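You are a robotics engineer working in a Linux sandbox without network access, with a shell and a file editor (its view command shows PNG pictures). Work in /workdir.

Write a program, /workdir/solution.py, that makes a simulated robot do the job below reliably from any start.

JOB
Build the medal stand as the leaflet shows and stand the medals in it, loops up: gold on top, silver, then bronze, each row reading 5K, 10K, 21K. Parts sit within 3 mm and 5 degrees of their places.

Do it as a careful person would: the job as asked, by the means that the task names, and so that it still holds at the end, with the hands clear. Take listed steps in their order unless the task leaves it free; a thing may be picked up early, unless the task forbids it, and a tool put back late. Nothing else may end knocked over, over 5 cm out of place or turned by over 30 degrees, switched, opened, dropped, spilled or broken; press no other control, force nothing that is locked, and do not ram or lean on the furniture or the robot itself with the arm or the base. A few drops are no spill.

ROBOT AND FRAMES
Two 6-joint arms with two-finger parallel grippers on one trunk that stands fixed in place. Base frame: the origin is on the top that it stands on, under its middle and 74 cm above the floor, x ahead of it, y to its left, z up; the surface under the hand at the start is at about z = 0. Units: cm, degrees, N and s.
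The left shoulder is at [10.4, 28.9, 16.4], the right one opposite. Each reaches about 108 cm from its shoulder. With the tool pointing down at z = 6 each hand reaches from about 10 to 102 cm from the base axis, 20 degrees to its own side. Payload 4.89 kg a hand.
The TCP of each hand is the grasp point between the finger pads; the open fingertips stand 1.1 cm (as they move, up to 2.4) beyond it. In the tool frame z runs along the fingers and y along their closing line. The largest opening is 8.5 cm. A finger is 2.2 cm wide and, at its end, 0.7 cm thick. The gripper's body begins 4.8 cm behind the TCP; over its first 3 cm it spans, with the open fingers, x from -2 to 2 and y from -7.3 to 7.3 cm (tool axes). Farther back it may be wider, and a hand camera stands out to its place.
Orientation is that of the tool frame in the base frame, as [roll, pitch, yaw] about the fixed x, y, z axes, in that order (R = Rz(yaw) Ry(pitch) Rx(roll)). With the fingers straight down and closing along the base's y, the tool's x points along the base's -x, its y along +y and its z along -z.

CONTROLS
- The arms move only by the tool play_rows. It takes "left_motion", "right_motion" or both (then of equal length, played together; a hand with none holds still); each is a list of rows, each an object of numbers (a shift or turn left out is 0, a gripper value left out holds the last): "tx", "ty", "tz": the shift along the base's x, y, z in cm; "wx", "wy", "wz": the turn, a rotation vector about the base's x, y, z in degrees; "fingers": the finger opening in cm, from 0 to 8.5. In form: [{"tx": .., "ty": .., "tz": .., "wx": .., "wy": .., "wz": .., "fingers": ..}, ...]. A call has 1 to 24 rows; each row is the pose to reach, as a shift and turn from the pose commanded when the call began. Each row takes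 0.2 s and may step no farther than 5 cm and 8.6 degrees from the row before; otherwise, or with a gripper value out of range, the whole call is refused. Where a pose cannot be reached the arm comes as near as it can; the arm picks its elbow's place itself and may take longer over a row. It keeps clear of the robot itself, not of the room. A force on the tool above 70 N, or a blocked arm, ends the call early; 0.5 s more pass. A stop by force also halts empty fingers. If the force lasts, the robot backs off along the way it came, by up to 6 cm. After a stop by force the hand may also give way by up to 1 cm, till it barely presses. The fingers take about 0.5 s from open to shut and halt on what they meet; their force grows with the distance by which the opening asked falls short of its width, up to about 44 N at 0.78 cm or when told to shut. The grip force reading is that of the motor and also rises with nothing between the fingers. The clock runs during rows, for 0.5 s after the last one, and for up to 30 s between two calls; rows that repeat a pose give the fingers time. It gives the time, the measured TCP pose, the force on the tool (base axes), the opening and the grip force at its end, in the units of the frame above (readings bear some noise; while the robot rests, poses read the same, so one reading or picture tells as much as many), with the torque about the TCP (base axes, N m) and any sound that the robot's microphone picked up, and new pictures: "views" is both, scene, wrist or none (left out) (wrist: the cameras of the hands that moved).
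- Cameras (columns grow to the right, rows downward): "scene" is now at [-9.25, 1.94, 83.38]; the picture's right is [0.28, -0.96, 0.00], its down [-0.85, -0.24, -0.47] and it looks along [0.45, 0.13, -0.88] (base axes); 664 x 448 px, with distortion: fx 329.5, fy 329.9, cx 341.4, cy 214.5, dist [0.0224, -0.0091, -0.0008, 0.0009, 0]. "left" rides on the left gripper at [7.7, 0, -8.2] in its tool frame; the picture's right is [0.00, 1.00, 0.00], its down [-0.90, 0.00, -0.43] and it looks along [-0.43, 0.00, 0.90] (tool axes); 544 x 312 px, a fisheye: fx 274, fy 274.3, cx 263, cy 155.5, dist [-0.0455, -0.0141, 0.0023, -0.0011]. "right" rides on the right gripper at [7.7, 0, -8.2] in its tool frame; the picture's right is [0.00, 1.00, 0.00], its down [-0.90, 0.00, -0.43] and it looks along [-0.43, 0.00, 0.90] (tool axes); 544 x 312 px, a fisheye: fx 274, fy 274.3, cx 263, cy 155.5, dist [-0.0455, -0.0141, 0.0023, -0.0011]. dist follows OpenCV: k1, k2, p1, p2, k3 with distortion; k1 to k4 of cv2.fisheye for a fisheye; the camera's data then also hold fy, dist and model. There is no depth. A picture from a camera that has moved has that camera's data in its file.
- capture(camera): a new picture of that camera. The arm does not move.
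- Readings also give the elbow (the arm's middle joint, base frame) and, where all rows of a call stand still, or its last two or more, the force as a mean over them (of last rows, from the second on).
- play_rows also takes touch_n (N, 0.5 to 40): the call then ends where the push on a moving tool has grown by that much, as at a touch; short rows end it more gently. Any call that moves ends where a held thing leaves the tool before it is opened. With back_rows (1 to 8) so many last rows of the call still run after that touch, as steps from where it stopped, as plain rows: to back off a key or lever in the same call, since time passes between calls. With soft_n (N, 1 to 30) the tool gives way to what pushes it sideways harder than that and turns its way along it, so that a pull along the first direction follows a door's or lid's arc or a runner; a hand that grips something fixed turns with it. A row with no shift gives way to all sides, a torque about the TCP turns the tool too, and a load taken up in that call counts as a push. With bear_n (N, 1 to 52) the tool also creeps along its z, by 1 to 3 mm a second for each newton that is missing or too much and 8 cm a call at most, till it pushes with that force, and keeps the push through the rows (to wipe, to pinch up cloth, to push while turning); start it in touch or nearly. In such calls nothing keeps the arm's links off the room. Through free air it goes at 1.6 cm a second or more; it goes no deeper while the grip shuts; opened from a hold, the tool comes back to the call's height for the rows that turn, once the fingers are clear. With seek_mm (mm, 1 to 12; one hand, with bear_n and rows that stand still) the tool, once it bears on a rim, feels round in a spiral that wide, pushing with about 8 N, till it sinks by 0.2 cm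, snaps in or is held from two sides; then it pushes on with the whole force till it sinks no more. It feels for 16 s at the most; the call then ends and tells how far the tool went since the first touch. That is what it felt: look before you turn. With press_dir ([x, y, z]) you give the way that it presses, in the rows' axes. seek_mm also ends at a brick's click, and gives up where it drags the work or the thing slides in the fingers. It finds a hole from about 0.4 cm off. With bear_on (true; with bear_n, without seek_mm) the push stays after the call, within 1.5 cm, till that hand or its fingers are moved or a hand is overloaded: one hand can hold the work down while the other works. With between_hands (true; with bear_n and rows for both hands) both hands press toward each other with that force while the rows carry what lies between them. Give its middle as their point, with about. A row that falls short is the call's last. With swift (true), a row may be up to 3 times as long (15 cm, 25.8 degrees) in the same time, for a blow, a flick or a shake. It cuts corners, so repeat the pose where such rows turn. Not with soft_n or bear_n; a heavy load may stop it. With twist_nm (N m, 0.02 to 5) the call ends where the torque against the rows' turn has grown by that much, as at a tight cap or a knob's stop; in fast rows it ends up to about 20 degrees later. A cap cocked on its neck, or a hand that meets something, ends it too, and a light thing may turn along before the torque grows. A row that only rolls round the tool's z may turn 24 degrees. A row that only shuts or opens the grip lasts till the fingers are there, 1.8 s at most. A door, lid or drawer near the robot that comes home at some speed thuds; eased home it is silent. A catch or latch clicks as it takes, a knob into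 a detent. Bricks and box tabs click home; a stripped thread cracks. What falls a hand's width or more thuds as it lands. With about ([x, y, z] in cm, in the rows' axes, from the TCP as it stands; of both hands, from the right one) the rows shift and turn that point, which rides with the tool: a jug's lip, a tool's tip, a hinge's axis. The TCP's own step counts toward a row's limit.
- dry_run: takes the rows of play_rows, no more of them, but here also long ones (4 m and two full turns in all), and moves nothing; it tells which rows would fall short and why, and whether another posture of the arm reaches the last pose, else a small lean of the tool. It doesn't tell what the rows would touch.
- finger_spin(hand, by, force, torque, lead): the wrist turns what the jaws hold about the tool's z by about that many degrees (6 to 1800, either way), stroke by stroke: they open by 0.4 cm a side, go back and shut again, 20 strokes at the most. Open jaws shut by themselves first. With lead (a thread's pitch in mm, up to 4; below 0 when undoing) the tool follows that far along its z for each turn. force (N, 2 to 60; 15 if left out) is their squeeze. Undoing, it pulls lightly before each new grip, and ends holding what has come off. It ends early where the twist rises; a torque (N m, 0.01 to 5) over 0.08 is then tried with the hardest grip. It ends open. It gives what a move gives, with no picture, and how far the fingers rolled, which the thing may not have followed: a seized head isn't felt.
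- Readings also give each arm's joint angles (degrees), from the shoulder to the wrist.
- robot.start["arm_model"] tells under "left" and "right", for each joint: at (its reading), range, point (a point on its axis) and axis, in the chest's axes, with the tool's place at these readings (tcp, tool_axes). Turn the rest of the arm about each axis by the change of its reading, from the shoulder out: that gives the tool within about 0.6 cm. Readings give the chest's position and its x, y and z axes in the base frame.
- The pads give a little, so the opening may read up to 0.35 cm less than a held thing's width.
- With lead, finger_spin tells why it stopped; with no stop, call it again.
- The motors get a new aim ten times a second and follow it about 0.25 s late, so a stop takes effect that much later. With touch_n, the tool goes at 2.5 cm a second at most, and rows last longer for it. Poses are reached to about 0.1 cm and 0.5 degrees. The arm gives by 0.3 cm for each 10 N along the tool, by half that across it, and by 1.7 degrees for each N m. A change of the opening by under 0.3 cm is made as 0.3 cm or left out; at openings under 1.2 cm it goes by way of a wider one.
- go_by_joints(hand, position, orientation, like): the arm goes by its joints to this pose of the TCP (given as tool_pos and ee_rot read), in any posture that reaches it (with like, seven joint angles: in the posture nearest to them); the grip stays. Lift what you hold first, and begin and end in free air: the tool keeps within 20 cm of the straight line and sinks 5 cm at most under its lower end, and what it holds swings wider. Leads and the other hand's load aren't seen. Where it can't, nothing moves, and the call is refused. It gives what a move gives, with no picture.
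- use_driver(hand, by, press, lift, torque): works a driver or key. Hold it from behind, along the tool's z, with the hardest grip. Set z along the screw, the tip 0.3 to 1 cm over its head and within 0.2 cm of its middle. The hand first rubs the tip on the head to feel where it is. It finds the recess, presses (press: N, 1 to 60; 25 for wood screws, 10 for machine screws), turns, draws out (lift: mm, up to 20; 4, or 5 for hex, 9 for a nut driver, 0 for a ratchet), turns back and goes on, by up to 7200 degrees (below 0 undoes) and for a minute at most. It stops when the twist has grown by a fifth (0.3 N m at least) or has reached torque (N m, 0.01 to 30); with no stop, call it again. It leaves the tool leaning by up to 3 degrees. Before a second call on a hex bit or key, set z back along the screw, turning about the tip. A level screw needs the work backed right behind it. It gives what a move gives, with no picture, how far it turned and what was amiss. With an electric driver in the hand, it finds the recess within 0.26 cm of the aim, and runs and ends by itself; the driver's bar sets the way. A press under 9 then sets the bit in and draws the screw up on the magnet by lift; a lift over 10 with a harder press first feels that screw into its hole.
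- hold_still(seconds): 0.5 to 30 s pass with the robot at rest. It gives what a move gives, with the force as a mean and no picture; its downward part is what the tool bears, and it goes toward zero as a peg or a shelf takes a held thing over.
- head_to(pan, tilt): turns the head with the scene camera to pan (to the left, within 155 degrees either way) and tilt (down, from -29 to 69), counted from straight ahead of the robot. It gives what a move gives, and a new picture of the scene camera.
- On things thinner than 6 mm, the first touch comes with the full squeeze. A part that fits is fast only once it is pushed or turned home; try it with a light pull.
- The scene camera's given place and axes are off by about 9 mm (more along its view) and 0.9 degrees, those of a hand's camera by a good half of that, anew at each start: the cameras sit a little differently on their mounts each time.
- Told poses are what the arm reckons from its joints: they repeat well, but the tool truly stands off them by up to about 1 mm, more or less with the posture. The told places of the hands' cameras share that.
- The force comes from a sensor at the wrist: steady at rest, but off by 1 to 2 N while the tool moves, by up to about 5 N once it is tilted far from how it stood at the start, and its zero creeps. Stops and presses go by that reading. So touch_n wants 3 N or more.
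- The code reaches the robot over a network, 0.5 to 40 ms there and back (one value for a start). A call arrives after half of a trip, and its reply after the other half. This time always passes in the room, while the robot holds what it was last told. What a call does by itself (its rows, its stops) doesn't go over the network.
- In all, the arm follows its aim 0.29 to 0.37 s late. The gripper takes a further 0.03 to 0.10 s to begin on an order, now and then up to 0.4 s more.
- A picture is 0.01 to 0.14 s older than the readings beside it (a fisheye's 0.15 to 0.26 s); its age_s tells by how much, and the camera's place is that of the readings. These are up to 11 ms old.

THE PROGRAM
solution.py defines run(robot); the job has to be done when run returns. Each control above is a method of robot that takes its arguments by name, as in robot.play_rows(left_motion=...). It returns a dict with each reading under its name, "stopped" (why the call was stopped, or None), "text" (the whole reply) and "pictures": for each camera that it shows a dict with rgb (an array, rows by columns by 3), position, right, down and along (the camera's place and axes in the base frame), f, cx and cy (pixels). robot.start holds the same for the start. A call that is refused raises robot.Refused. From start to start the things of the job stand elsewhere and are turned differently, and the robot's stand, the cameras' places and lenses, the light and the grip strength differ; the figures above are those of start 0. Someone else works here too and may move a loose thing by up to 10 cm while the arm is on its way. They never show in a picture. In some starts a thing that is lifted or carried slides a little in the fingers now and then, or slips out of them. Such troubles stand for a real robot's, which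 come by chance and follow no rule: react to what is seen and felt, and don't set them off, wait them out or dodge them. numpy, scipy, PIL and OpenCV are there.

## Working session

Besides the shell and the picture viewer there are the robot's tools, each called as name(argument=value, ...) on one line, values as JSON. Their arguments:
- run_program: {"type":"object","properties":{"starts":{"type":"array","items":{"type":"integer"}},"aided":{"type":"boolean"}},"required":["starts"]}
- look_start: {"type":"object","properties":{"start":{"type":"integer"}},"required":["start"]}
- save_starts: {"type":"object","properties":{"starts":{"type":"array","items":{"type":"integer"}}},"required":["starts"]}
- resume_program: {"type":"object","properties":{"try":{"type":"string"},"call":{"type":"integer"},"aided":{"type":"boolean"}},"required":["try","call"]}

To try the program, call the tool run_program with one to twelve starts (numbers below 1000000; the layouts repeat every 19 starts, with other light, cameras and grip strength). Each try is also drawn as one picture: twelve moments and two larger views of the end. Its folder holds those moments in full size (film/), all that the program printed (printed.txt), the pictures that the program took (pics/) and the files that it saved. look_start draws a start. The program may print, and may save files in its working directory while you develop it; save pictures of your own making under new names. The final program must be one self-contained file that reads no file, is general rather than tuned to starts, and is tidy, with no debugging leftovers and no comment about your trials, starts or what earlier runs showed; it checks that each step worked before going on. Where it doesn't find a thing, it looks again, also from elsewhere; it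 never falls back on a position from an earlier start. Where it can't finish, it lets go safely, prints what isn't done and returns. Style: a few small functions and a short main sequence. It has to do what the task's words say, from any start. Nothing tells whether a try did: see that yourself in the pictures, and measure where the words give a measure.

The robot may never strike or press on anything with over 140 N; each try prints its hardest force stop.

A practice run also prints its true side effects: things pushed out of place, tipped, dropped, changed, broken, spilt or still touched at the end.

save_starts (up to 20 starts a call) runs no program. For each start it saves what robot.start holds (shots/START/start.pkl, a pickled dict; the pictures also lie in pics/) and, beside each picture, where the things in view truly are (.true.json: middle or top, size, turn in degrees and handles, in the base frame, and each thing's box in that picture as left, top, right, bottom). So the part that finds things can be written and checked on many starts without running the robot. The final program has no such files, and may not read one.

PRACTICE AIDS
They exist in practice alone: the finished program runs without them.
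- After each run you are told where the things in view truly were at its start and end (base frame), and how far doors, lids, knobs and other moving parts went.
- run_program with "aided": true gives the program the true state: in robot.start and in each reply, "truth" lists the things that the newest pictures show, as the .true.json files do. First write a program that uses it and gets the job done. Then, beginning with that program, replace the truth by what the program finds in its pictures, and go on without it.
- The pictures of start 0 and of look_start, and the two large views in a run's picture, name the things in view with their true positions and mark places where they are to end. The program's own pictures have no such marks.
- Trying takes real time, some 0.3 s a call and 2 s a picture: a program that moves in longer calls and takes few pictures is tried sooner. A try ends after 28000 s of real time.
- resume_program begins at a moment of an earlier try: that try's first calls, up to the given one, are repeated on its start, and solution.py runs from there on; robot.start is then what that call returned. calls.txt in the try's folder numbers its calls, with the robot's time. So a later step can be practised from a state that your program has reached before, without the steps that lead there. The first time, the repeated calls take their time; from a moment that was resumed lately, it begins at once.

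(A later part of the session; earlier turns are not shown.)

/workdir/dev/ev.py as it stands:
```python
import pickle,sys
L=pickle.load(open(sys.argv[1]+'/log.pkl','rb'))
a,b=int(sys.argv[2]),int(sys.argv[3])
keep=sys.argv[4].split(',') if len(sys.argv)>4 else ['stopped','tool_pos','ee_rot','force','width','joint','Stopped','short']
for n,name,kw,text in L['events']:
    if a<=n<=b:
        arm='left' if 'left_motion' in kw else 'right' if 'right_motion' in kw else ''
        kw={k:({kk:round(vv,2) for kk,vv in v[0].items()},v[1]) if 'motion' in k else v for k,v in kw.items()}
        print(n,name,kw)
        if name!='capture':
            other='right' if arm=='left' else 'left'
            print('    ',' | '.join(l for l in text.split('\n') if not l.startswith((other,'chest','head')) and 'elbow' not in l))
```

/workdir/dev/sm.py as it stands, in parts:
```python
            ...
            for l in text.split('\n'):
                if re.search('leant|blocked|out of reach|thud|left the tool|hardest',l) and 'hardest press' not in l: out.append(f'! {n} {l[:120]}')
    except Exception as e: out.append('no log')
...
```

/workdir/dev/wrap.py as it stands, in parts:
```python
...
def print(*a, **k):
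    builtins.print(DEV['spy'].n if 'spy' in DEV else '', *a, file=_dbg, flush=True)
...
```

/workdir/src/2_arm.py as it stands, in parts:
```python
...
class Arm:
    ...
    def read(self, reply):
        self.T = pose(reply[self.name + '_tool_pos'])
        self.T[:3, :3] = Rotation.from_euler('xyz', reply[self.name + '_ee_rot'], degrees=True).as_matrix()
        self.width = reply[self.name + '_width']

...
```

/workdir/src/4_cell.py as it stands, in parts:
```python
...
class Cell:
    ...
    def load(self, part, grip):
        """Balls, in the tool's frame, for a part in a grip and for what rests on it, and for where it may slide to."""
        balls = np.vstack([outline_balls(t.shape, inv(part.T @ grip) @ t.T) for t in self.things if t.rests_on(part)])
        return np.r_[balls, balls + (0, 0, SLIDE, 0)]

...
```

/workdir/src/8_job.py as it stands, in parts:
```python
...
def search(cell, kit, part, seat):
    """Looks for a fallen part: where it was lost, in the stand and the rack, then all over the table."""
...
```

```bash
cd /workdir && python3 dev/sm.py 018_start30,018_start36 150 | grep -v "look .* 0\.[5-9]" | awk '/^==/{n=0} {n++; if (n<62 || /^!/) print}'
```

```text
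== 018_start30 llllllllllrrllrlrrlrrllllrrrrrrrrrrrrrrrr
100 side left [ 0. -0. 0.] 1.2 0
120 check side False 0.61 [-0.17 0.2 0.25] [-1.9 2.3 0.3]
175 rail left [ 0. -0. 0.] 2.6 0
181 DROP at 34 46 [42.3 15.6 19.5]
185 MISHAP it slipped out of the fingers
207 wide 5 [(0.13, [41.2, 12.9, 16.3]), (0.24, [37.7, 7.7, 7.6]), (0.66, [41.7, 13.1, 6.8]), (0.64, [41.7, 13.1, 6.8]), (0.66, [41.7, 13.1, 6.8]), (0.
219 close 4 0.84 [41.33 13.02 5.44] [-0.3 0.12 -0.95]
224 rail left [-179. -0. -19.] 2.6 None
233 in hand 0.0 [ 0. -0.02 0.04] [0.2 0.1 0.4] [ 46. -17. 22.] [ 0. 12. 0.]
294 gold 5K medal left [ 0. -0. 0.] 0.4 0
306 locate medal rack 0.79 [ 23.2 -18.9]
310 gold 5K medal left [ 0. -0. 0.] 0.4 0
316 DROP at 13 18 [40.5 6.1 22.4]
319 MISHAP it slipped out of the fingers
342 wide 5 [(0.0, [42.6, 12.5, 16.9]), (0.0, [42.2, 13.3, 10.4]), (0.0, [18.4, -18.1, 1.2]), (0.0, [40.9, 5.4, 1.6]), (0.7, [41.7, 5.5, 2.1]), (0.0, [
357 close 4 0.84 [43.53 7.6 2.3 ] [ 0.01 -0.99 0.11]
361 rail left [ 0. -0. 0.] 2.6 0
392 wide 5 [(0.8, [41.7, 5.6, 1.9]), (0.0, [21.7, 0.1, 1.3]), (0.0, [19.8, -19.2, -0.3]), (0.78, [41.6, 5.5, 2.4]), (0.8, [41.7, 5.5, 1.9]), (0.8, [41
407 close 4 0.84 [43.51 7.63 2.23] [-0.05 -0.99 -0.1 ]
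415 gold 5K medal right [ 81. -47. 47.] 5 None
419 take -0.18 1.45
421 MISHAP the gold 5K medal is not where it was
441 wide 5 [(0.83, [41.9, 5.2, 2.0]), (0.0, [20.7, 1.8, 0.9]), (0.0, [19.9, -19.2, -0.1]), (0.82, [41.9, 5.2, 2.0]), (0.83, [41.9, 5.2, 2.0]), (0.82, 
455 close 4 0.84 [43.76 7.31 2.38] [ 0.02 -1. 0.09]
459 gold 5K medal right [ 76. -58. 58.] 5 None
460 take 2.55 6.24
462 MISHAP the gold 5K medal is not where it was
482 wide 5 [(0.81, [41.8, 5.1, 2.2]), (0.0, [21.1, 3.9, 0.9]), (0.0, [21.0, -17.7, 1.4]), (0.81, [41.9, 5.1, 2.3]), (0.81, [41.9, 5.1, 2.3]), (0.82, [
498 close 4 0.79 [43.73 7.28 2.26] [ 0.03 -1. -0.07]
506 gold 5K medal left [ 69. 69. -69.] 5 None
507 take 2.66 6.15
509 MISHAP the gold 5K medal is not where it was
532 wide 5 [(0.84, [41.9, 5.2, 2.6]), (0.0, [20.8, 1.9, 0.9]), (0.0, [21.6, -18.0, 0.6]), (0.83, [41.9, 5.2, 2.5]), (0.83, [41.9, 5.2, 2.6]), (0.83, [
549 close 4 0.78 [43.68 7.35 2.27] [-0.01 -1. -0.09]
553 gold 5K medal left [ 69. -69. 69.] 5 None
554 take 2.27 6.19
556 MISHAP the gold 5K medal is not where it was
577 wide 5 [(0.82, [41.8, 5.2, 2.5]), (0.0, [21.0, 2.0, 0.9]), (0.0, [20.2, -17.6, 0.4]), (0.8, [41.9, 5.3, 2.0]), (0.82, [41.8, 5.2, 2.5]), (0.81, [4
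592 close 4 0.85 [43.76 7.35 2.26] [ 0.01 -1. -0.07]
600 gold 5K medal right [ 76. -58. 58.] 5 None
604 take -0.17 0.0
606 MISHAP the gold 5K medal is not where it was
626 wide 5 [(0.84, [42.4, 4.5, 2.5]), (0.0, [21.3, 2.2, 0.9]), (0.0, [21.0, -17.7, 1.5]), (0.84, [42.4, 4.5, 2.5]), (0.84, [42.4, 4.5, 2.5]), (0.84, [
641 close 4 0.79 [44.15 6.82 2.29] [ 0.05 -1. -0.05]
649 gold 5K medal left [88. 20. 20.] 5.680000000000001 None
653 take -0.55 0.0
655 MISHAP the gold 5K medal is not where it was
676 wide 5 [(0.81, [42.0, 3.4, 2.4]), (0.0, [20.8, 1.0, 0.7]), (0.0, [21.5, -16.9, 1.2]), (0.84, [41.9, 3.4, 2.6]), (0.84, [41.9, 3.4, 2.5]), (0.84, [
691 close 4 0.83 [42.88 6.06 2.23] [-0.03 -1. -0.09]
700 gold 5K medal right [ 41. 62. -87.] 5 None
704 take -0.25 0.0
706 MISHAP the gold 5K medal is not where it was
728 wide 5 [(0.74, [39.7, 3.3, 2.3]), (0.0, [21.2, 1.2, 0.6]), (0.0, [21.4, -17.3, 1.0]), (0.83, [39.9, 3.0, 2.4]), (0.82, [39.9, 3.0, 2.4]), (0.83, [
744 close 4 0.86 [41.51 5.37 2.28] [ 0.05 -1. -0.09]
750 gold 5K medal right [ 30. 73. -94.] 5 None
754 take 0.05 0.0
756 MISHAP the gold 5K medal is not where it was
779 wide 5 [(0.16, [40.4, 3.3, 4.4]), (0.0, [21.3, 3.8, 0.9]), (0.0, [21.1, -17.8, 1.4]), (0.66, [40.5, 1.4, 2.1]), (0.0, [41.7, 6.1, -4.6]), (0.0, [4
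794 close 4 0.83 [42.05 3.63 2.39] [ 0.04 -1. 0.08]
802 gold 5K medal left [ 41. 62. -87.] 5 None
! 318 heard: thud
! 653 stopped in row 1 (left hand): the held thing left the tool; the commanded pose is now the measured one
! 1052 stopped in row 2 (left hand): the held thing left the tool; the commanded pose is now the measured one
! 1467 stopped in row 4 (right hand): the held thing left the tool; the commanded pose is now the measured one
! 1766 stopped in row 1 (right hand): the held thing left the tool; the commanded pose is now the measured one
! 1874 stops so far: 1, the hardest at 70 N
! 1875 stops so far: 1, the hardest at 70 N
! 1876 stops so far: 1, the hardest at 70 N
! 1878 stops so far: 1, the hardest at 70 N
! 1879 stops so far: 1, the hardest at 70 N
== 018_start36 rrllllrrrlrlrlllrrlllllllllllllllllllll
153 rail left [ 0. -0. 0.] 2.6 0
168 slid -0.05
172 insert {(0, 0): 0.48, (-0.12, 0.0): 0.45, (0.12, 0.0): -0.06}
182 rail left [ 0. -0. 0.] 2.6 0
188 DROP at 9 36 [46. 20.5 20. ]
190 MISHAP it slipped out of the fingers
212 wide 5 [(0.15, [46.0, 17.9, 16.8]), (0.49, [34.4, -7.6, 6.4]), (0.91, [44.3, 21.0, 1.3]), (0.87, [44.3, 21.0, 1.3]), (0.9, [44.3, 21.0, 1.3]), (0.
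225 close 4 0.84 [44.4 22.31 1.38] [ 0. 1. -0.]
230 rail left [ 0. 127. 127.] 2.8 None
234 take -0.31 2.79
239 in hand 0.0 [-0. 0.07 0.02] [-1.8 0.2 0. ] [31. 0. 21.] [ 0. -0. 0.]
290 gold 5K medal right [ 19. -0. 179.] 0.4 0
302 locate medal rack 0.85 [ 30.9 -41.8]
306 gold 5K medal right [ 19. -0. 179.] 0.4 0
312 DROP at 36 60 [ 31.5 -28.6 22.7]
316 MISHAP it slipped out of the fingers
339 wide 5 [(0.0, [29.9, -28.1, 18.3]), (0.0, [26.3, -15.4, 11.4]), (0.0, [29.0, -41.2, 1.0]), (0.84, [30.5, -28.1, 0.4]), (0.84, [30.5, -28.1, 0.4]),
355 close 4 0.86 [ 32.54 -26.17 0.2 ] [-0.05 -1. -0.08]
365 gold 5K medal left [ 52. -91. 91.] 5 None
369 take -0.02 0.0
371 MISHAP the gold 5K medal is not where it was
397 wide 5 [(0.84, [30.0, -27.7, 0.5]), (0.0, [27.2, -15.8, 10.8]), (0.0, [29.2, -41.4, 0.6]), (0.84, [30.0, -27.7, 0.5]), (0.84, [30.0, -27.7, 0.5]),
416 close 4 0.81 [ 32.46 -26.18 0.23] [ 0.03 -1. -0.07]
420 gold 5K medal right [ 52. -91. 91.] 5 None
424 take -0.2 0.0
426 MISHAP the gold 5K medal is not where it was
448 wide 5 [(0.34, [30.1, -26.6, 2.3]), (0.0, [27.9, -13.6, 12.3]), (0.0, [28.1, -41.2, 0.1]), (0.81, [28.2, -27.1, 0.5]), (0.81, [28.2, -27.1, 0.5]),
466 close 4 0.84 [ 30.66 -25.58 0.24] [ 0.03 -1. -0.06]
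474 gold 5K medal left [ 93. 66. -29.] 5 None
478 take -0.01 0.0
480 MISHAP the gold 5K medal is not where it was
505 wide 5 [(0.82, [28.9, -27.5, 0.4]), (0.0, [26.6, -16.3, 11.0]), (0.0, [29.2, -42.1, 0.1]), (0.82, [28.9, -27.4, 0.4]), (0.83, [28.9, -27.4, 0.4]),
523 close 4 0.85 [ 31.43 -26.08 0.23] [-0.01 -1. -0.09]
529 gold 5K medal right [ 81. 47. -47.] 5 None
533 take -0.09 0.0
535 MISHAP the gold 5K medal is not where it was
556 wide 5 [(0.0, [28.5, -27.2, -0.7]), (0.0, [26.2, -15.2, 10.7]), (0.0, [28.9, -42.3, -0.1]), (0.81, [27.0, -26.9, 0.5]), (0.79, [27.0, -26.9, 0.3])
574 close 4 0.87 [ 29.44 -25.46 0.17] [ 0.02 -0.99 -0.11]
582 gold 5K medal left [ 93. 66. -29.] 5 None
586 take -0.13 0.0
588 MISHAP the gold 5K medal is not where it was
613 wide 5 [(0.84, [26.9, -27.8, 0.5]), (0.0, [25.9, -14.4, 10.9]), (0.0, [29.3, -41.9, 0.4]), (0.84, [26.9, -27.8, 0.5]), (0.84, [26.9, -27.8, 0.5]),
631 close 4 0.85 [ 29.19 -26.08 0.21] [-0. -0.99 -0.1 ]
639 gold 5K medal left [ 52. -91. 91.] 5 None
643 take -0.11 0.0
645 MISHAP the gold 5K medal is not where it was
671 wide 5 [(0.85, [27.2, -28.1, 0.5]), (0.0, [27.6, -13.0, 11.0]), (0.0, [29.2, -41.0, 0.8]), (0.85, [27.2, -28.0, 0.5]), (0.85, [27.2, -28.1, 0.5]),
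687 close 4 0.85 [ 29.47 -26.4 0.27] [ 0.03 -1. -0.08]
692 MISHAP the gold 5K medal is not where it was
714 wide 5 [(0.85, [27.2, -28.1, 0.6]), (0.0, [27.7, -13.7, 11.6]), (0.0, [28.4, -42.5, -0.3]), (0.85, [27.2, -28.1, 0.5]), (0.85, [27.1, -28.1, 0.5])
732 close 4 0.86 [ 29.47 -26.42 0.25] [ 0.05 -1. -0.08]
736 MISHAP the gold 5K medal is not where it was
758 wide 5 [(0.85, [27.2, -28.1, 0.5]), (0.0, [28.2, -13.7, 12.1]), (0.0, [28.3, -41.6, -0.1]), (0.85, [27.2, -28.0, 0.6]), (0.85, [27.2, -28.0, 0.5])
774 close 4 0.85 [ 29.46 -26.41 0.27] [ 0.05 -1. -0.08]
784 gold 5K medal left [ 52. -91. 91.] 5 None
788 take -0.3 0.0
790 MISHAP the gold 5K medal is not where it was
816 wide 5 [(0.25, [28.9, -28.5, 2.2]), (0.0, [27.8, -12.7, 11.5]), (0.0, [29.1, -41.9, 0.1]), (0.83, [29.2, -29.3, 0.5]), (0.82, [29.2, -29.3, 0.6]),
835 close 4 0.83 [ 31.48 -27.67 0.26] [ 0.04 -1. -0.06]
840 gold 5K medal right [ -0. 127. -127.] 5.680000000000001 None
! 189 heard: thud
! 315 heard: thud
! 643 stops so far: 1, the hardest at 70 N
! 644 stops so far: 1, the hardest at 70 N
! 645 stops so far: 1, the hardest at 70 N
! 647 stops so far: 1, the hardest at 70 N
! 650 stops so far: 1, the hardest at 70 N
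! 653 stops so far: 1, the hardest at 70 N
! 654 stops so far: 1, the hardest at 70 N
! 657 stops so far: 1, the hardest at 70 N
! 658 stops so far: 1, the hardest at 70 N
! 661 stops so far: 1, the hardest at 70 N
! 662 stops so far: 1, the hardest at 70 N
! 664 stops so far: 1, the hardest at 70 N
! 665 stops so far: 1, the hardest at 70 N
! 666 stops so far: 1, the hardest at 70 N
! 669 stops so far: 1, the hardest at 70 N
! 670 stops so far: 1, the hardest at 70 N
! 673 stops so far: 1, the hardest at 70 N
! 674 stops so far: 1, the hardest at 70 N
! 677 stops so far: 1, the hardest at 70 N
! 678 stops so far: 1, the hardest at 70 N
! 681 stops so far: 1, the hardest at 70 N
! 682 stops so far: 1, the hardest at 70 N
! 685 stops so far: 1, the hardest at 70 N
! 686 stops so far: 1, the hardest at 70 N
! 689 stops so far: 1, the hardest at 70 N
! 690 stops so far: 1, the hardest at 70 N
! 691 stops so far: 1, the hardest at 70 N
! 692 stops so far: 1, the hardest at 70 N
! 694 stops so far: 1, the hardest at 70 N
! 695 stops so far: 1, the hardest at 70 N
! 698 stops so far: 1, the hardest at 70 N
! 701 stops so far: 1, the hardest at 70 N
! 704 stops so far: 1, the hardest at 70 N
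! 705 stops so far: 1, the hardest at 70 N
! 708 stops so far: 1, the hardest at 70 N
! 709 stops so far: 1, the hardest at 70 N
! 712 stops so far: 1, the hardest at 70 N
! 713 stops so far: 1, the hardest at 70 N
! 716 stops so far: 1, the hardest at 70 N
! 717 stops so far: 1, the hardest at 70 N
! 720 stops so far: 1, the hardest at 70 N
! 721 stops so far: 1, the hardest at 70 N
! 722 stops so far: 1, the hardest at 70 N
! 725 stops so far: 1, the hardest at 70 N
! 726 stops so far: 1, the hardest at 70 N
! 729 stops so far: 1, the hardest at 70 N
! 730 stops so far: 1, the hardest at 70 N
! 731 stops so far: 1, the hardest at 70 N
! 734 stops so far: 1, the hardest at 70 N
! 735 stops so far: 1, the hardest at 70 N
! 736 stops so far: 1, the hardest at 70 N
! 738 stops so far: 1, the hardest at 70 N
! 739 stops so far: 1, the hardest at 70 N
! 742 stops so far: 1, the hardest at 70 N
! 745 stops so far: 1, the hardest at 70 N
! 748 stops so far: 1, the hardest at 70 N
! 749 stops so far: 1, the hardest at 70 N
! 752 stops so far: 1, the hardest at 70 N
! 753 stops so far: 1, the hardest at 70 N
! 756 stops so far: 1, the hardest at 70 N
! 757 stops so far: 1, the hardest at 70 N
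! 760 stops so far: 1, the hardest at 70 N
! 761 stops so far: 1, the hardest at 70 N
! 764 stops so far: 1, the hardest at 70 N
! 765 stops so far: 1, the hardest at 70 N
! 768 stops so far: 1, the hardest at 70 N
! 769 stops so far: 1, the hardest at 70 N
! 772 stops so far: 1, the hardest at 70 N
! 773 stops so far: 1, the hardest at 70 N
! 776 stops so far: 1, the hardest at 70 N
! 777 stops so far: 1, the hardest at 70 N
! 778 stops so far: 1, the hardest at 70 N
! 780 stops so far: 1, the hardest at 70 N
! 781 stops so far: 1, the hardest at 70 N
! 782 stops so far: 1, the hardest at 70 N
! 783 stops so far: 1, the hardest at 70 N
! 785 stops so far: 1, the hardest at 70 N
! 786 stops so far: 1, the hardest at 70 N
! 787 stops so far: 1, the hardest at 70 N
! 788 stops so far: 1, the hardest at 70 N
! 789 stops so far: 1, the hardest at 70 N
! 790 stops so far: 1, the hardest at 70 N
! 792 stops so far: 1, the hardest at 70 N
! 795 stops so far: 1, the hardest at 70 N
! 798 stops so far: 1, the hardest at 70 N
! 799 stops so far: 1, the hardest at 70 N
! 802 stops so far: 1, the hardest at 70 N
! 803 stops so far: 1, the hardest at 70 N
! 806 stops so far: 1, the hardest at 70 N
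! 807 stops so far: 1, the hardest at 70 N
! 809 stops so far: 1, the hardest at 70 N
! 810 stops so far: 1, the hardest at 70 N
! 811 stops so far: 1, the hardest at 70 N
! 814 stops so far: 1, the hardest at 70 N
! 815 stops so far: 1, the hardest at 70 N
! 818 stops so far: 1, the hardest at 70 N
! 819 stops so far: 1, the hardest at 70 N
! 820 stops so far: 1, the hardest at 70 N
! 823 stops so far: 1, the hardest at 70 N
! 824 stops so far: 1, the hardest at 70 N
! 825 stops so far: 1, the hardest at 70 N
! 828 stops so far: 1, the hardest at 70 N
! 829 stops so far: 1, the hardest at 70 N
! 832 stops so far: 1, the hardest at 70 N
! 833 stops so far: 1, the hardest at 70 N
! 834 stops so far: 1, the hardest at 70 N
! 837 stops so far: 1, the hardest at 70 N
! 838 stops so far: 1, the hardest at 70 N
! 839 stops so far: 1, the hardest at 70 N
! 841 stops so far: 1, the hardest at 70 N
! 842 stops so far: 1, the hardest at 70 N
! 843 stops so far: 1, the hardest at 70 N
! 844 stops so far: 1, the hardest at 70 N
! 845 stops so far: 1, the hardest at 70 N
! 846 stops so far: 1, the hardest at 70 N
! 848 stops so far: 1, the hardest at 70 N
! 849 stops so far: 1, the hardest at 70 N
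! 852 stops so far: 1, the hardest at 70 N
! 855 stops so far: 1, the hardest at 70 N
! 858 stops so far: 1, the hardest at 70 N
! 859 stops so far: 1, the hardest at 70 N
! 862 stops so far: 1, the hardest at 70 N
! 863 stops so far: 1, the hardest at 70 N
! 866 stops so far: 1, the hardest at 70 N
! 867 stops so far: 1, the hardest at 70 N
! 870 stops so far: 1, the hardest at 70 N
! 871 stops so far: 1, the hardest at 70 N
! 874 stops so far: 1, the hardest at 70 N
! 875 stops so far: 1, the hardest at 70 N
! 878 stops so far: 1, the hardest at 70 N
! 879 stops so far: 1, the hardest at 70 N
! 880 stops so far: 1, the hardest at 70 N
! 883 stops so far: 1, the hardest at 70 N
! 884 stops so far: 1, the hardest at 70 N
! 887 stops so far: 1, the hardest at 70 N
! 890 stops so far: 1, the hardest at 70 N
! 891 stops so far: 1, the hardest at 70 N
! 893 stops so far: 1, the hardest at 70 N
! 894 stops so far: 1, the hardest at 70 N
! 896 stops so far: 1, the hardest at 70 N
! 897 stops so far: 1, the hardest at 70 N
! 898 stops so far: 1, the hardest at 70 N
! 899 stops so far: 1, the hardest at 70 N
! 900 stops so far: 1, the hardest at 70 N
! 902 stops so far: 1, the hardest at 70 N
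! 905 stops so far: 1, the hardest at 70 N
! 908 stops so far: 1, the hardest at 70 N
! 909 stops so far: 1, the hardest at 70 N
! 912 stops so far: 1, the hardest at 70 N
! 913 stops so far: 1, the hardest at 70 N
! 916 stops so far: 1, the hardest at 70 N
! 917 stops so far: 1, the hardest at 70 N
! 920 stops so far: 1, the hardest at 70 N
! 921 stops so far: 1, the hardest at 70 N
< truncated lines 289-656 >
... N
! 1546 stops so far: 1, the hardest at 70 N
! 1549 stops so far: 1, the hardest at 70 N
! 1550 stops so far: 1, the hardest at 70 N
! 1553 stops so far: 1, the hardest at 70 N
! 1554 stops so far: 1, the hardest at 70 N
! 1555 stops so far: 1, the hardest at 70 N
! 1558 stops so far: 1, the hardest at 70 N
! 1559 stops so far: 1, the hardest at 70 N
! 1562 stops so far: 1, the hardest at 70 N
! 1563 stops so far: 1, the hardest at 70 N
! 1564 stops so far: 1, the hardest at 70 N
! 1567 stops so far: 1, the hardest at 70 N
! 1568 stops so far: 1, the hardest at 70 N
! 1571 stops so far: 1, the hardest at 70 N
! 1572 stops so far: 1, the hardest at 70 N
! 1573 stops so far: 1, the hardest at 70 N
! 1575 stops so far: 1, the hardest at 70 N
! 1576 stops so far: 1, the hardest at 70 N
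! 1577 stops so far: 1, the hardest at 70 N
! 1578 stops so far: 1, the hardest at 70 N
! 1580 stops so far: 1, the hardest at 70 N
! 1581 stops so far: 1, the hardest at 70 N
! 1582 stops so far: 1, the hardest at 70 N
! 1583 stops so far: 1, the hardest at 70 N
! 1584 stops so far: 1, the hardest at 70 N
! 1585 stops so far: 1, the hardest at 70 N
! 1587 stops so far: 1, the hardest at 70 N
! 1588 stops so far: 1, the hardest at 70 N
! 1591 stops so far: 1, the hardest at 70 N
! 1594 stops so far: 1, the hardest at 70 N
! 1597 stops so far: 1, the hardest at 70 N
! 1598 stops so far: 1, the hardest at 70 N
! 1601 stops so far: 1, the hardest at 70 N
! 1602 stops so far: 1, the hardest at 70 N
! 1604 stops so far: 1, the hardest at 70 N
! 1605 stops so far: 1, the hardest at 70 N
! 1606 stops so far: 1, the hardest at 70 N
! 1609 stops so far: 1, the hardest at 70 N
! 1610 stops so far: 1, the hardest at 70 N
! 1613 stops so far: 1, the hardest at 70 N
! 1614 stops so far: 1, the hardest at 70 N
! 1617 stops so far: 1, the hardest at 70 N
! 1618 stops so far: 1, the hardest at 70 N
! 1619 stops so far: 1, the hardest at 70 N
! 1622 stops so far: 1, the hardest at 70 N
! 1623 stops so far: 1, the hardest at 70 N
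! 1624 stops so far: 1, the hardest at 70 N
! 1627 stops so far: 1, the hardest at 70 N
! 1628 stops so far: 1, the hardest at 70 N
! 1631 stops so far: 1, the hardest at 70 N
! 1632 stops so far: 1, the hardest at 70 N
! 1634 stops so far: 1, the hardest at 70 N
! 1635 stops so far: 1, the hardest at 70 N
! 1636 stops so far: 1, the hardest at 70 N
! 1637 stops so far: 1, the hardest at 70 N
! 1639 stops so far: 1, the hardest at 70 N
! 1640 stops so far: 1, the hardest at 70 N
! 1641 stops so far: 1, the hardest at 70 N
! 1642 stops so far: 1, the hardest at 70 N
! 1643 stops so far: 1, the hardest at 70 N
! 1644 stops so far: 1, the hardest at 70 N
! 1646 stops so far: 1, the hardest at 70 N
! 1649 stops so far: 1, the hardest at 70 N
! 1652 stops so far: 1, the hardest at 70 N
! 1653 stops so far: 1, the hardest at 70 N
! 1656 stops so far: 1, the hardest at 70 N
! 1657 stops so far: 1, the hardest at 70 N
! 1660 stops so far: 1, the hardest at 70 N
! 1661 stops so far: 1, the hardest at 70 N
! 1663 stops so far: 1, the hardest at 70 N
! 1664 stops so far: 1, the hardest at 70 N
! 1665 stops so far: 1, the hardest at 70 N
! 1668 stops so far: 1, the hardest at 70 N
! 1669 stops so far: 1, the hardest at 70 N
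! 1672 stops so far: 1, the hardest at 70 N
! 1673 stops so far: 1, the hardest at 70 N
! 1674 stops so far: 1, the hardest at 70 N
! 1677 stops so far: 1, the hardest at 70 N
! 1678 stops so far: 1, the hardest at 70 N
! 1680 stops so far: 1, the hardest at 70 N
! 1681 stops so far: 1, the hardest at 70 N
! 1682 stops so far: 1, the hardest at 70 N
! 1683 stops so far: 1, the hardest at 70 N
! 1686 stops so far: 1, the hardest at 70 N
! 1687 stops so far: 1, the hardest at 70 N
! 1690 stops so far: 1, the hardest at 70 N
! 1691 stops so far: 1, the hardest at 70 N
! 1692 stops so far: 1, the hardest at 70 N
! 1695 stops so far: 1, the hardest at 70 N
! 1696 stops so far: 1, the hardest at 70 N
! 1697 stops so far: 1, the hardest at 70 N
! 1699 stops so far: 1, the hardest at 70 N
! 1700 stops so far: 1, the hardest at 70 N
! 1701 stops so far: 1, the hardest at 70 N
! 1702 stops so far: 1, the hardest at 70 N
! 1703 stops so far: 1, the hardest at 70 N
! 1704 stops so far: 1, the hardest at 70 N
! 1706 stops so far: 1, the hardest at 70 N
! 1709 stops so far: 1, the hardest at 70 N
! 1712 stops so far: 1, the hardest at 70 N
! 1713 stops so far: 1, the hardest at 70 N
! 1716 stops so far: 1, the hardest at 70 N
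! 1717 stops so far: 1, the hardest at 70 N
! 1720 stops so far: 1, the hardest at 70 N
! 1721 stops so far: 1, the hardest at 70 N
! 1723 stops so far: 1, the hardest at 70 N
! 1724 stops so far: 1, the hardest at 70 N
! 1725 stops so far: 1, the hardest at 70 N
! 1728 stops so far: 1, the hardest at 70 N
! 1729 stops so far: 1, the hardest at 70 N
! 1732 stops so far: 1, the hardest at 70 N
! 1733 stops so far: 1, the hardest at 70 N
! 1734 stops so far: 1, the hardest at 70 N
! 1737 stops so far: 1, the hardest at 70 N
! 1738 stops so far: 1, the hardest at 70 N
! 1741 stops so far: 1, the hardest at 70 N
! 1742 stops so far: 1, the hardest at 70 N
! 1745 stops so far: 1, the hardest at 70 N
! 1746 stops so far: 1, the hardest at 70 N
! 1749 stops so far: 1, the hardest at 70 N
! 1750 stops so far: 1, the hardest at 70 N
! 1751 stops so far: 1, the hardest at 70 N
! 1753 stops so far: 1, the hardest at 70 N
! 1754 stops so far: 1, the hardest at 70 N
! 1755 stops so far: 1, the hardest at 70 N
! 1756 stops so far: 1, the hardest at 70 N
! 1758 stops so far: 1, the hardest at 70 N
! 1759 stops so far: 1, the hardest at 70 N
! 1760 stops so far: 1, the hardest at 70 N
! 1761 stops so far: 1, the hardest at 70 N
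! 1762 stops so far: 1, the hardest at 70 N
! 1763 stops so far: 1, the hardest at 70 N
! 1765 stops so far: 1, the hardest at 70 N
! 1768 stops so far: 1, the hardest at 70 N
! 1771 stops so far: 1, the hardest at 70 N
! 1772 stops so far: 1, the hardest at 70 N
! 1775 stops so far: 1, the hardest at 70 N
! 1776 stops so far: 1, the hardest at 70 N
! 1779 stops so far: 1, the hardest at 70 N
! 1780 stops so far: 1, the hardest at 70 N
! 1782 stops so far: 1, the hardest at 70 N
! 1783 stops so far: 1, the hardest at 70 N
! 1784 stops so far: 1, the hardest at 70 N
! 1787 stops so far: 1, the hardest at 70 N
! 1788 stops so far: 1, the hardest at 70 N
! 1791 stops so far: 1, the hardest at 70 N
! 1792 stops so far: 1, the hardest at 70 N
! 1793 stops so far: 1, the hardest at 70 N
! 1796 stops so far: 1, the hardest at 70 N
! 1797 stops so far: 1, the hardest at 70 N
! 1800 stops so far: 1, the hardest at 70 N
! 1801 stops so far: 1, the hardest at 70 N
! 1802 stops so far: 1, the hardest at 70 N
! 1805 stops so far: 1, the hardest at 70 N
! 1806 stops so far: 1, the hardest at 70 N
! 1809 stops so far: 1, the hardest at 70 N
! 1810 stops so far: 1, the hardest at 70 N
! 1812 stops so far: 1, the hardest at 70 N
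! 1813 stops so far: 1, the hardest at 70 N
! 1814 stops so far: 1, the hardest at 70 N
! 1815 stops so far: 1, the hardest at 70 N
! 1817 stops so far: 1, the hardest at 70 N
! 1818 stops so far: 1, the hardest at 70 N
! 1819 stops so far: 1, the hardest at 70 N
! 1820 stops so far: 1, the hardest at 70 N
! 1821 stops so far: 1, the hardest at 70 N
! 1822 stops so far: 1, the hardest at 70 N
! 1824 stops so far: 1, the hardest at 70 N
! 1825 stops so far: 1, the hardest at 70 N
! 1828 stops so far: 1, the hardest at 70 N
! 1831 stops so far: 1, the hardest at 70 N
! 1834 stops so far: 1, the hardest at 70 N
! 1835 stops so far: 1, the hardest at 70 N
! 1838 stops so far: 1, the hardest at 70 N
! 1839 stops so far: 1, the hardest at 70 N
! 1841 stops so far: 1, the hardest at 70 N
! 1842 stops so far: 1, the hardest at 70 N
! 1843 stops so far: 1, the hardest at 70 N
! 1846 stops so far: 1, the hardest at 70 N
! 1847 stops so far: 1, the hardest at 70 N
! 1850 stops so far: 1, the hardest at 70 N
! 1851 stops so far: 1, the hardest at 70 N
! 1854 stops so far: 1, the hardest at 70 N
! 1855 stops so far: 1, the hardest at 70 N
! 1858 stops so far: 1, the hardest at 70 N
! 1859 stops so far: 1, the hardest at 70 N
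! 1861 stops so far: 1, the hardest at 70 N
! 1862 stops so far: 1, the hardest at 70 N
! 1863 stops so far: 1, the hardest at 70 N
! 1866 stops so far: 1, the hardest at 70 N
! 1867 stops so far: 1, the hardest at 70 N
! 1870 stops so far: 1, the hardest at 70 N
! 1871 stops so far: 1, the hardest at 70 N
! 1872 stops so far: 1, the hardest at 70 N
! 1874 stops so far: 1, the hardest at 70 N
! 1875 stops so far: 1, the hardest at 70 N
! 1876 stops so far: 1, the hardest at 70 N
! 1877 stops so far: 1, the hardest at 70 N
! 1878 stops so far: 1, the hardest at 70 N
! 1879 stops so far: 1, the hardest at 70 N
! 1881 stops so far: 1, the hardest at 70 N
! 1884 stops so far: 1, the hardest at 70 N
! 1887 stops so far: 1, the hardest at 70 N
! 1890 stops so far: 1, the hardest at 70 N
! 1891 stops so far: 1, the hardest at 70 N
! 1894 stops so far: 1, the hardest at 70 N
! 1895 stops so far: 1, the hardest at 70 N
! 1897 stops so far: 1, the hardest at 70 N
! 1898 stops so far: 1, the hardest at 70 N
! 1901 stops so far: 1, the hardest at 70 N
! 1902 stops so far: 1, the hardest at 70 N
! 1905 stops so far: 1, the hardest at 70 N
! 1906 stops so far: 1, the hardest at 70 N
! 1907 stops so far: 1, the hardest at 70 N
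! 1910 stops so far: 1, the hardest at 70 N
! 1911 stops so far: 1, the hardest at 70 N
! 1914 stops so far: 1, the hardest at 70 N
! 1915 stops so far: 1, the hardest at 70 N
! 1918 stops so far: 1, the hardest at 70 N
! 1919 stops so far: 1, the hardest at 70 N
! 1921 stops so far: 1, the hardest at 70 N
! 1922 stops so far: 1, the hardest at 70 N
! 1923 stops so far: 1, the hardest at 70 N
! 1924 stops so far: 1, the hardest at 70 N
! 1925 stops so far: 1, the hardest at 70 N
! 1927 stops so far: 1, the hardest at 70 N
! 1928 stops so far: 1, the hardest at 70 N
! 1929 stops so far: 1, the hardest at 70 N
! 1930 stops so far: 1, the hardest at 70 N
! 1931 stops so far: 1, the hardest at 70 N
! 1932 stops so far: 1, the hardest at 70 N
! 1934 stops so far: 1, the hardest at 70 N
! 1935 stops so far: 1, the hardest at 70 N
! 1938 stops so far: 1, the hardest at 70 N
! 1941 stops so far: 1, the hardest at 70 N
! 1944 stops so far: 1, the hardest at 70 N
! 1945 stops so far: 1, the hardest at 70 N
! 1948 stops so far: 1, the hardest at 70 N
! 1949 stops so far: 1, the hardest at 70 N
! 1951 stops so far: 1, the hardest at 70 N
! 1952 stops so far: 1, the hardest at 70 N
! 1955 stops so far: 1, the hardest at 70 N
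! 1956 stops so far: 1, the hardest at 70 N
! 1959 stops so far: 1, the hardest at 70 N
! 1960 stops so far: 1, the hardest at 70 N
! 1963 stops so far: 1, the hardest at 70 N
! 1964 stops so far: 1, the hardest at 70 N
! 1966 stops so far: 1, the hardest at 70 N
! 1967 stops so far: 1, the hardest at 70 N
! 1968 stops so far: 1, the hardest at 70 N
! 1969 stops so far: 1, the hardest at 70 N
! 1970 stops so far: 1, the hardest at 70 N
! 1973 stops so far: 1, the hardest at 70 N
! 1974 stops so far: 1, the hardest at 70 N
! 1977 stops so far: 1, the hardest at 70 N
! 1978 stops so far: 1, the hardest at 70 N
! 1979 stops so far: 1, the hardest at 70 N
! 1982 stops so far: 1, the hardest at 70 N
! 1983 stops so far: 1, the hardest at 70 N
! 1984 stops so far: 1, the hardest at 70 N
! 1986 stops so far: 1, the hardest at 70 N
! 1987 stops so far: 1, the hardest at 70 N
! 1988 stops so far: 1, the hardest at 70 N
! 1989 stops so far: 1, the hardest at 70 N
! 1989 stopped in row 1 (left hand): the held thing left the tool; the commanded pose is now the measured one
! 1990 stops so far: 1, the hardest at 70 N
! 1991 stops so far: 1, the hardest at 70 N
! 1993 stops so far: 1, the hardest at 70 N
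! 1996 stops so far: 1, the hardest at 70 N
! 1999 stops so far: 1, the hardest at 70 N
! 2000 stops so far: 1, the hardest at 70 N
! 2003 stops so far: 1, the hardest at 70 N
! 2004 stops so far: 1, the hardest at 70 N
! 2007 stops so far: 1, the hardest at 70 N
! 2008 stops so far: 1, the hardest at 70 N
! 2010 stops so far: 1, the hardest at 70 N
! 2011 stops so far: 1, the hardest at 70 N
! 2012 stops so far: 1, the hardest at 70 N
! 2015 stops so far: 1, the hardest at 70 N
! 2016 stops so far: 1, the hardest at 70 N
! 2019 stops so far: 1, the hardest at 70 N
! 2020 stops so far: 1, the hardest at 70 N
! 2021 stops so far: 1, the hardest at 70 N
! 2024 stops so far: 1, the hardest at 70 N
! 2025 stops so far: 1, the hardest at 70 N
! 2026 stops so far: 1, the hardest at 70 N
! 2029 stops so far: 1, the hardest at 70 N
! 2030 stops so far: 1, the hardest at 70 N
! 2031 stops so far: 1, the hardest at 70 N
! 2034 stops so far: 1, the hardest at 70 N
! 2035 stops so far: 1, the hardest at 70 N
! 2038 stops so far: 1, the hardest at 70 N
! 2039 stops so far: 1, the hardest at 70 N
! 2041 stops so far: 1, the hardest at 70 N
! 2042 stops so far: 1, the hardest at 70 N
! 2043 stops so far: 1, the hardest at 70 N
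! 2044 stops so far: 1, the hardest at 70 N
! 2046 stops so far: 1, the hardest at 70 N
! 2047 stops so far: 1, the hardest at 70 N
! 2048 stops so far: 1, the hardest at 70 N
! 2049 stops so far: 1, the hardest at 70 N
! 2050 stops so far: 1, the hardest at 70 N
! 2051 stops so far: 1, the hardest at 70 N
! 2053 stops so far: 1, the hardest at 70 N
! 2056 stops so far: 1, the hardest at 70 N
! 2059 stops so far: 1, the hardest at 70 N
! 2060 stops so far: 1, the hardest at 70 N
! 2063 stops so far: 1, the hardest at 70 N
! 2064 stops so far: 1, the hardest at 70 N
! 2067 stops so far: 1, the hardest at 70 N
! 2068 stops so far: 1, the hardest at 70 N
! 2070 stops so far: 1, the hardest at 70 N
! 2071 stops so far: 1, the hardest at 70 N
! 2072 stops so far: 1, the hardest at 70 N
! 2075 stops so far: 1, the hardest at 70 N
! 2076 stops so far: 1, the hardest at 70 N
! 2079 stops so far: 1, the hardest at 70 N
! 2080 stops so far: 1, the hardest at 70 N
! 2081 stops so far: 1, the hardest at 70 N
! 2084 stops so far: 1, the hardest at 70 N
! 2085 stops so far: 1, the hardest at 70 N
! 2088 stops so far: 1, the hardest at 70 N
! 2089 stops so far: 1, the hardest at 70 N
! 2092 stops so far: 1, the hardest at 70 N
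! 2093 stops so far: 1, the hardest at 70 N
! 2095 stops so far: 1, the hardest at 70 N
! 2096 stops so far: 1, the hardest at 70 N
! 2097 stops so far: 1, the hardest at 70 N
! 2098 stops so far: 1, the hardest at 70 N
! 2099 stops so far: 1, the hardest at 70 N
! 2101 stops so far: 1, the hardest at 70 N
! 2102 stops so far: 1, the hardest at 70 N
! 2103 stops so far: 1, the hardest at 70 N
! 2104 stops so far: 1, the hardest at 70 N
! 2105 stops so far: 1, the hardest at 70 N
! 2106 stops so far: 1, the hardest at 70 N
! 2108 stops so far: 1, the hardest at 70 N
! 2109 stops so far: 1, the hardest at 70 N
! 2110 stops so far: 1, the hardest at 70 N
```

```bash
cd /workdir && sed -i "s/and 'hardest press' not in l/and 'hardest press' not in l and 'stops so far' not in l/" dev/sm.py && cat > dev/takes.py <<'E'
"tool pose at each rim take, against the truth"
import sys,pickle,re,numpy as np
from scipy.spatial.transform import Rotation as R
np.set_printoptions(suppress=True,linewidth=200)
run=sys.argv[1]; L=pickle.load(open(run+'/log.pkl','rb')); E={e[0]:e for e in L['events']}
key={'5K': 'round', '10K': 'six sided', '21K': 'square'}
lines=open(run+'/dbg.txt').read().split('\n'); cnt=0
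for i,l in enumerate(lines):
    m=re.match(r'(\d+) (.*) (left|right) (\[.*\]) ([\d.]+) None',l)
    if not m or 'take' not in lines[i+1]: continue
    n=int(lines[i+1].split()[0]); arm=m[3]; w=m[2].split()
    name=f'{key[w[1]]} {w[0]} medal' if 'K' in m[2] else m[2]
    tr=[t for s in L['shots'] if s['n']<n for t in s['truth'] or [] if name in t['name']][-1]
    def rd(k,what): return np.array(eval(re.search(arm+'_'+what+r': (\[.*?\]|[\d.]+)',E[k][3])[1]))
    p=rd(n,'tool_pos'); M=R.from_euler('xyz',rd(n,'ee_rot'),degrees=True).as_matrix()
    mid=np.array(tr.get('middle'))
    print(n,m[2],arm,'w',m[5][:4],'got',lines[i+1].split()[2:],'tool z',p[2],'zaxis',M[:,2].round(2),'yaxis',M[:,1].round(2),'mid in tool',((mid-p)@M).round(2),'F',rd(n,'force'))
    cnt+=1
    if cnt>=int(sys.argv[2]): break
E
python3 dev/takes.py runs/018_start36 12; python3 dev/takes.py runs/018_start30 9; python3 dev/takes.py runs/018_start22 9;  python3 dev/takes.py runs/018_start19 9
```

```text
Traceback (most recent call last):
  File "/workdir/dev/takes.py", line 17, in <module>
    print(n,m[2],arm,'w',m[5][:4],'got',lines[i+1].split()[2:],'tool z',p[2],'zaxis',M[:,2].round(2),'yaxis',M[:,1].round(2),'mid in tool',((mid-p)@M).round(2),'F',rd(n,'force'))
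                                                                                                                                             ~~~^~
TypeError: unsupported operand type(s) for -: 'NoneType' and 'float'
Traceback (most recent call last):
  File "/workdir/dev/takes.py", line 17, in <module>
    print(n,m[2],arm,'w',m[5][:4],'got',lines[i+1].split()[2:],'tool z',p[2],'zaxis',M[:,2].round(2),'yaxis',M[:,1].round(2),'mid in tool',((mid-p)@M).round(2),'F',rd(n,'force'))
                                                                                                                                             ~~~^~
TypeError: unsupported operand type(s) for -: 'NoneType' and 'float'
Traceback (most recent call last):
  File "/workdir/dev/takes.py", line 17, in <module>
    print(n,m[2],arm,'w',m[5][:4],'got',lines[i+1].split()[2:],'tool z',p[2],'zaxis',M[:,2].round(2),'yaxis',M[:,1].round(2),'mid in tool',((mid-p)@M).round(2),'F',rd(n,'force'))
                                                                                                                                             ~~~^~
TypeError: unsupported operand type(s) for -: 'NoneType' and 'float'
Traceback (most recent call last):
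  File "/workdir/dev/takes.py", line 17, in <module>
    print(n,m[2],arm,'w',m[5][:4],'got',lines[i+1].split()[2:],'tool z',p[2],'zaxis',M[:,2].round(2),'yaxis',M[:,1].round(2),'mid in tool',((mid-p)@M).round(2),'F',rd(n,'force'))
                                                                                                                                             ~~~^~
TypeError: unsupported operand type(s) for -: 'NoneType' and 'float'
```

```bash
cd /workdir && python3 dev/ev.py runs/018_start36 366 370 | sed 's/left_joint.*of: [^|]*//' | cut -c1-520; python3 dev/ev.py runs/018_start36 640 643 | sed 's/left_joint.*of: [^|]*//' | cut -c1-560
```

```text
366 play_rows {'left_motion': ({'tx': -0.52, 'ty': -0.03, 'tz': -5.43, 'wx': -0.21, 'wy': 0.43, 'wz': 0.11}, 6), 'touch_n': 6}
     clock: 716.6 | left_tool_pos: [32.59, -26.33, 3.62] | left_ee_rot: [175.2, -2.8, -106.3] | left_force: [-0.2, 0.6, 0.0] | left_torque: [-0.1, -0.05, 0.01] | left_width: 6.23 | left_grip_force: 0.1 | 
367 play_rows {'left_motion': ({'tx': -0.17, 'ty': -0.06, 'tz': -1.99, 'wx': 0.26, 'wy': -0.12, 'wz': 0.13}, 16), 'touch_n': 4}
     clock: 719.9 | left_tool_pos: [32.48, -26.34, 2.11] | left_ee_rot: [175.2, -2.8, -105.8] | left_force: [-0.8, 0.4, 1.1] | left_torque: [-0.05, -0.13, -0.01] | left_width: 6.23 | left_grip_force: 0.1 | | stopped in row 14 (left hand): the force on the tool changed by as much as was asked; the commanded pose now lies on the row's line, as far along as the tool got
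368 play_rows {'left_motion': ({'tx': -0.0, 'ty': -0.03, 'tz': 0.22, 'wx': 0.26, 'wy': -0.12, 'wz': -0.37}, 2)}
     clock: 720.9 | left_tool_pos: [32.5, -26.35, 2.31] | left_ee_rot: [175.1, -2.3, -106.3] | left_force: [-0.3, 0.3, -0.6] | left_torque: [-0.08, -0.04, 0.0] | left_width: 6.23 | left_grip_force: 0.0 | 
369 play_rows {'left_motion': ({'tx': 0.0, 'ty': 0.0, 'tz': 0.0, 'wx': 0.0, 'wy': 0.0, 'wz': 0.0, 'fingers': 0}, 2)}
     clock: 722.5 | left_tool_pos: [32.59, -26.47, 2.74] | left_ee_rot: [175.5, -2.3, -106.3] | left_force: [0.4, 2.2, 9.6] | left_mean force: [0.5, 1.18, 7.03] | left_torque: [0.01, -0.09, -0.01] | left_width: 0.0 | left_grip_force: 33.1 | 
370 play_rows {'left_motion': ({'tx': 0.0, 'ty': 0.0, 'tz': 0.0, 'wx': -0.0, 'wy': -0.0, 'wz': -0.0, 'fingers': 6.2}, 2)}
     clock: 724.4 | left_tool_pos: [32.58, -26.47, 2.75] | left_ee_rot: [175.3, -2.4, -106.3] | left_force: [0.0, -0.1, 0.5] | left_mean force: [-0.39, 0.15, 0.7] | left_torque: [0.01, -0.02, -0.02] | left_width: 6.2 | left_grip_force: 0.1 | 
640 play_rows {'left_motion': ({'tx': -0.45, 'ty': -0.33, 'tz': -5.5, 'wx': 0.24, 'wy': 0.16, 'wz': -0.04}, 6), 'touch_n': 6}
     clock: 1380.0 | left_tool_pos: [29.16, -26.09, 3.53] | left_ee_rot: [176.6, -4.8, -111.9] | left_force: [0.5, 0.6, 0.7] | left_torque: [-0.08, 0.06, 0.0] | left_width: 6.2 | left_grip_force: 0.1 | 
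641 play_rows {'left_motion': ({'tx': -0.13, 'ty': -0.12, 'tz': -1.88, 'wx': -0.4, 'wy': -0.34, 'wz': -0.08}, 15), 'touch_n': 4}
     clock: 1383.4 | left_tool_pos: [29.07, -26.17, 2.04] | left_ee_rot: [177.3, -5.2, -112.0] | left_force: [-1.0, 1.6, 1.4] | left_torque: [-0.18, -0.1, 0.0] | left_width: 6.17 | left_grip_force: 0.1 | | stopped in row 14 (left hand): the force on the tool changed by as much as was asked; the commanded pose now lies on the row's line, as far along as the tool got
642 play_rows {'left_motion': ({'tx': 0.01, 'ty': 0.0, 'tz': 0.22, 'wx': 0.24, 'wy': 0.16, 'wz': -0.04}, 2)}
     clock: 1384.4 | left_tool_pos: [29.08, -26.16, 2.26] | left_ee_rot: [177.3, -5.2, -112.0] | left_force: [-0.5, 0.7, 0.1] | left_torque: [-0.08, -0.08, -0.02] | left_width: 6.2 | left_grip_force: 0.1 | 
643 play_rows {'left_motion': ({'tx': 0.0, 'ty': 0.0, 'tz': 0.0, 'wx': -0.0, 'wy': 0.0, 'wz': -0.0, 'fingers': 0}, 2)}
     clock: 1385.7 | left_tool_pos: [29.18, -26.25, 2.8] | left_ee_rot: [177.4, -5.3, -111.9] | left_force: [-1.0, 2.6, 3.3] | left_mean force: [-0.08, 0.88, 2.42] | left_torque: [-0.15, -0.06, 0.0] | left_width: 0.0 | left_grip_force: 32.6 | | stops so far: 1, the hardest at 70 N | stopped in row 1 (left hand): the force on the tool passed its limit at 70 N (the readings are from after the stop); the commanded pose is now the measured one
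```

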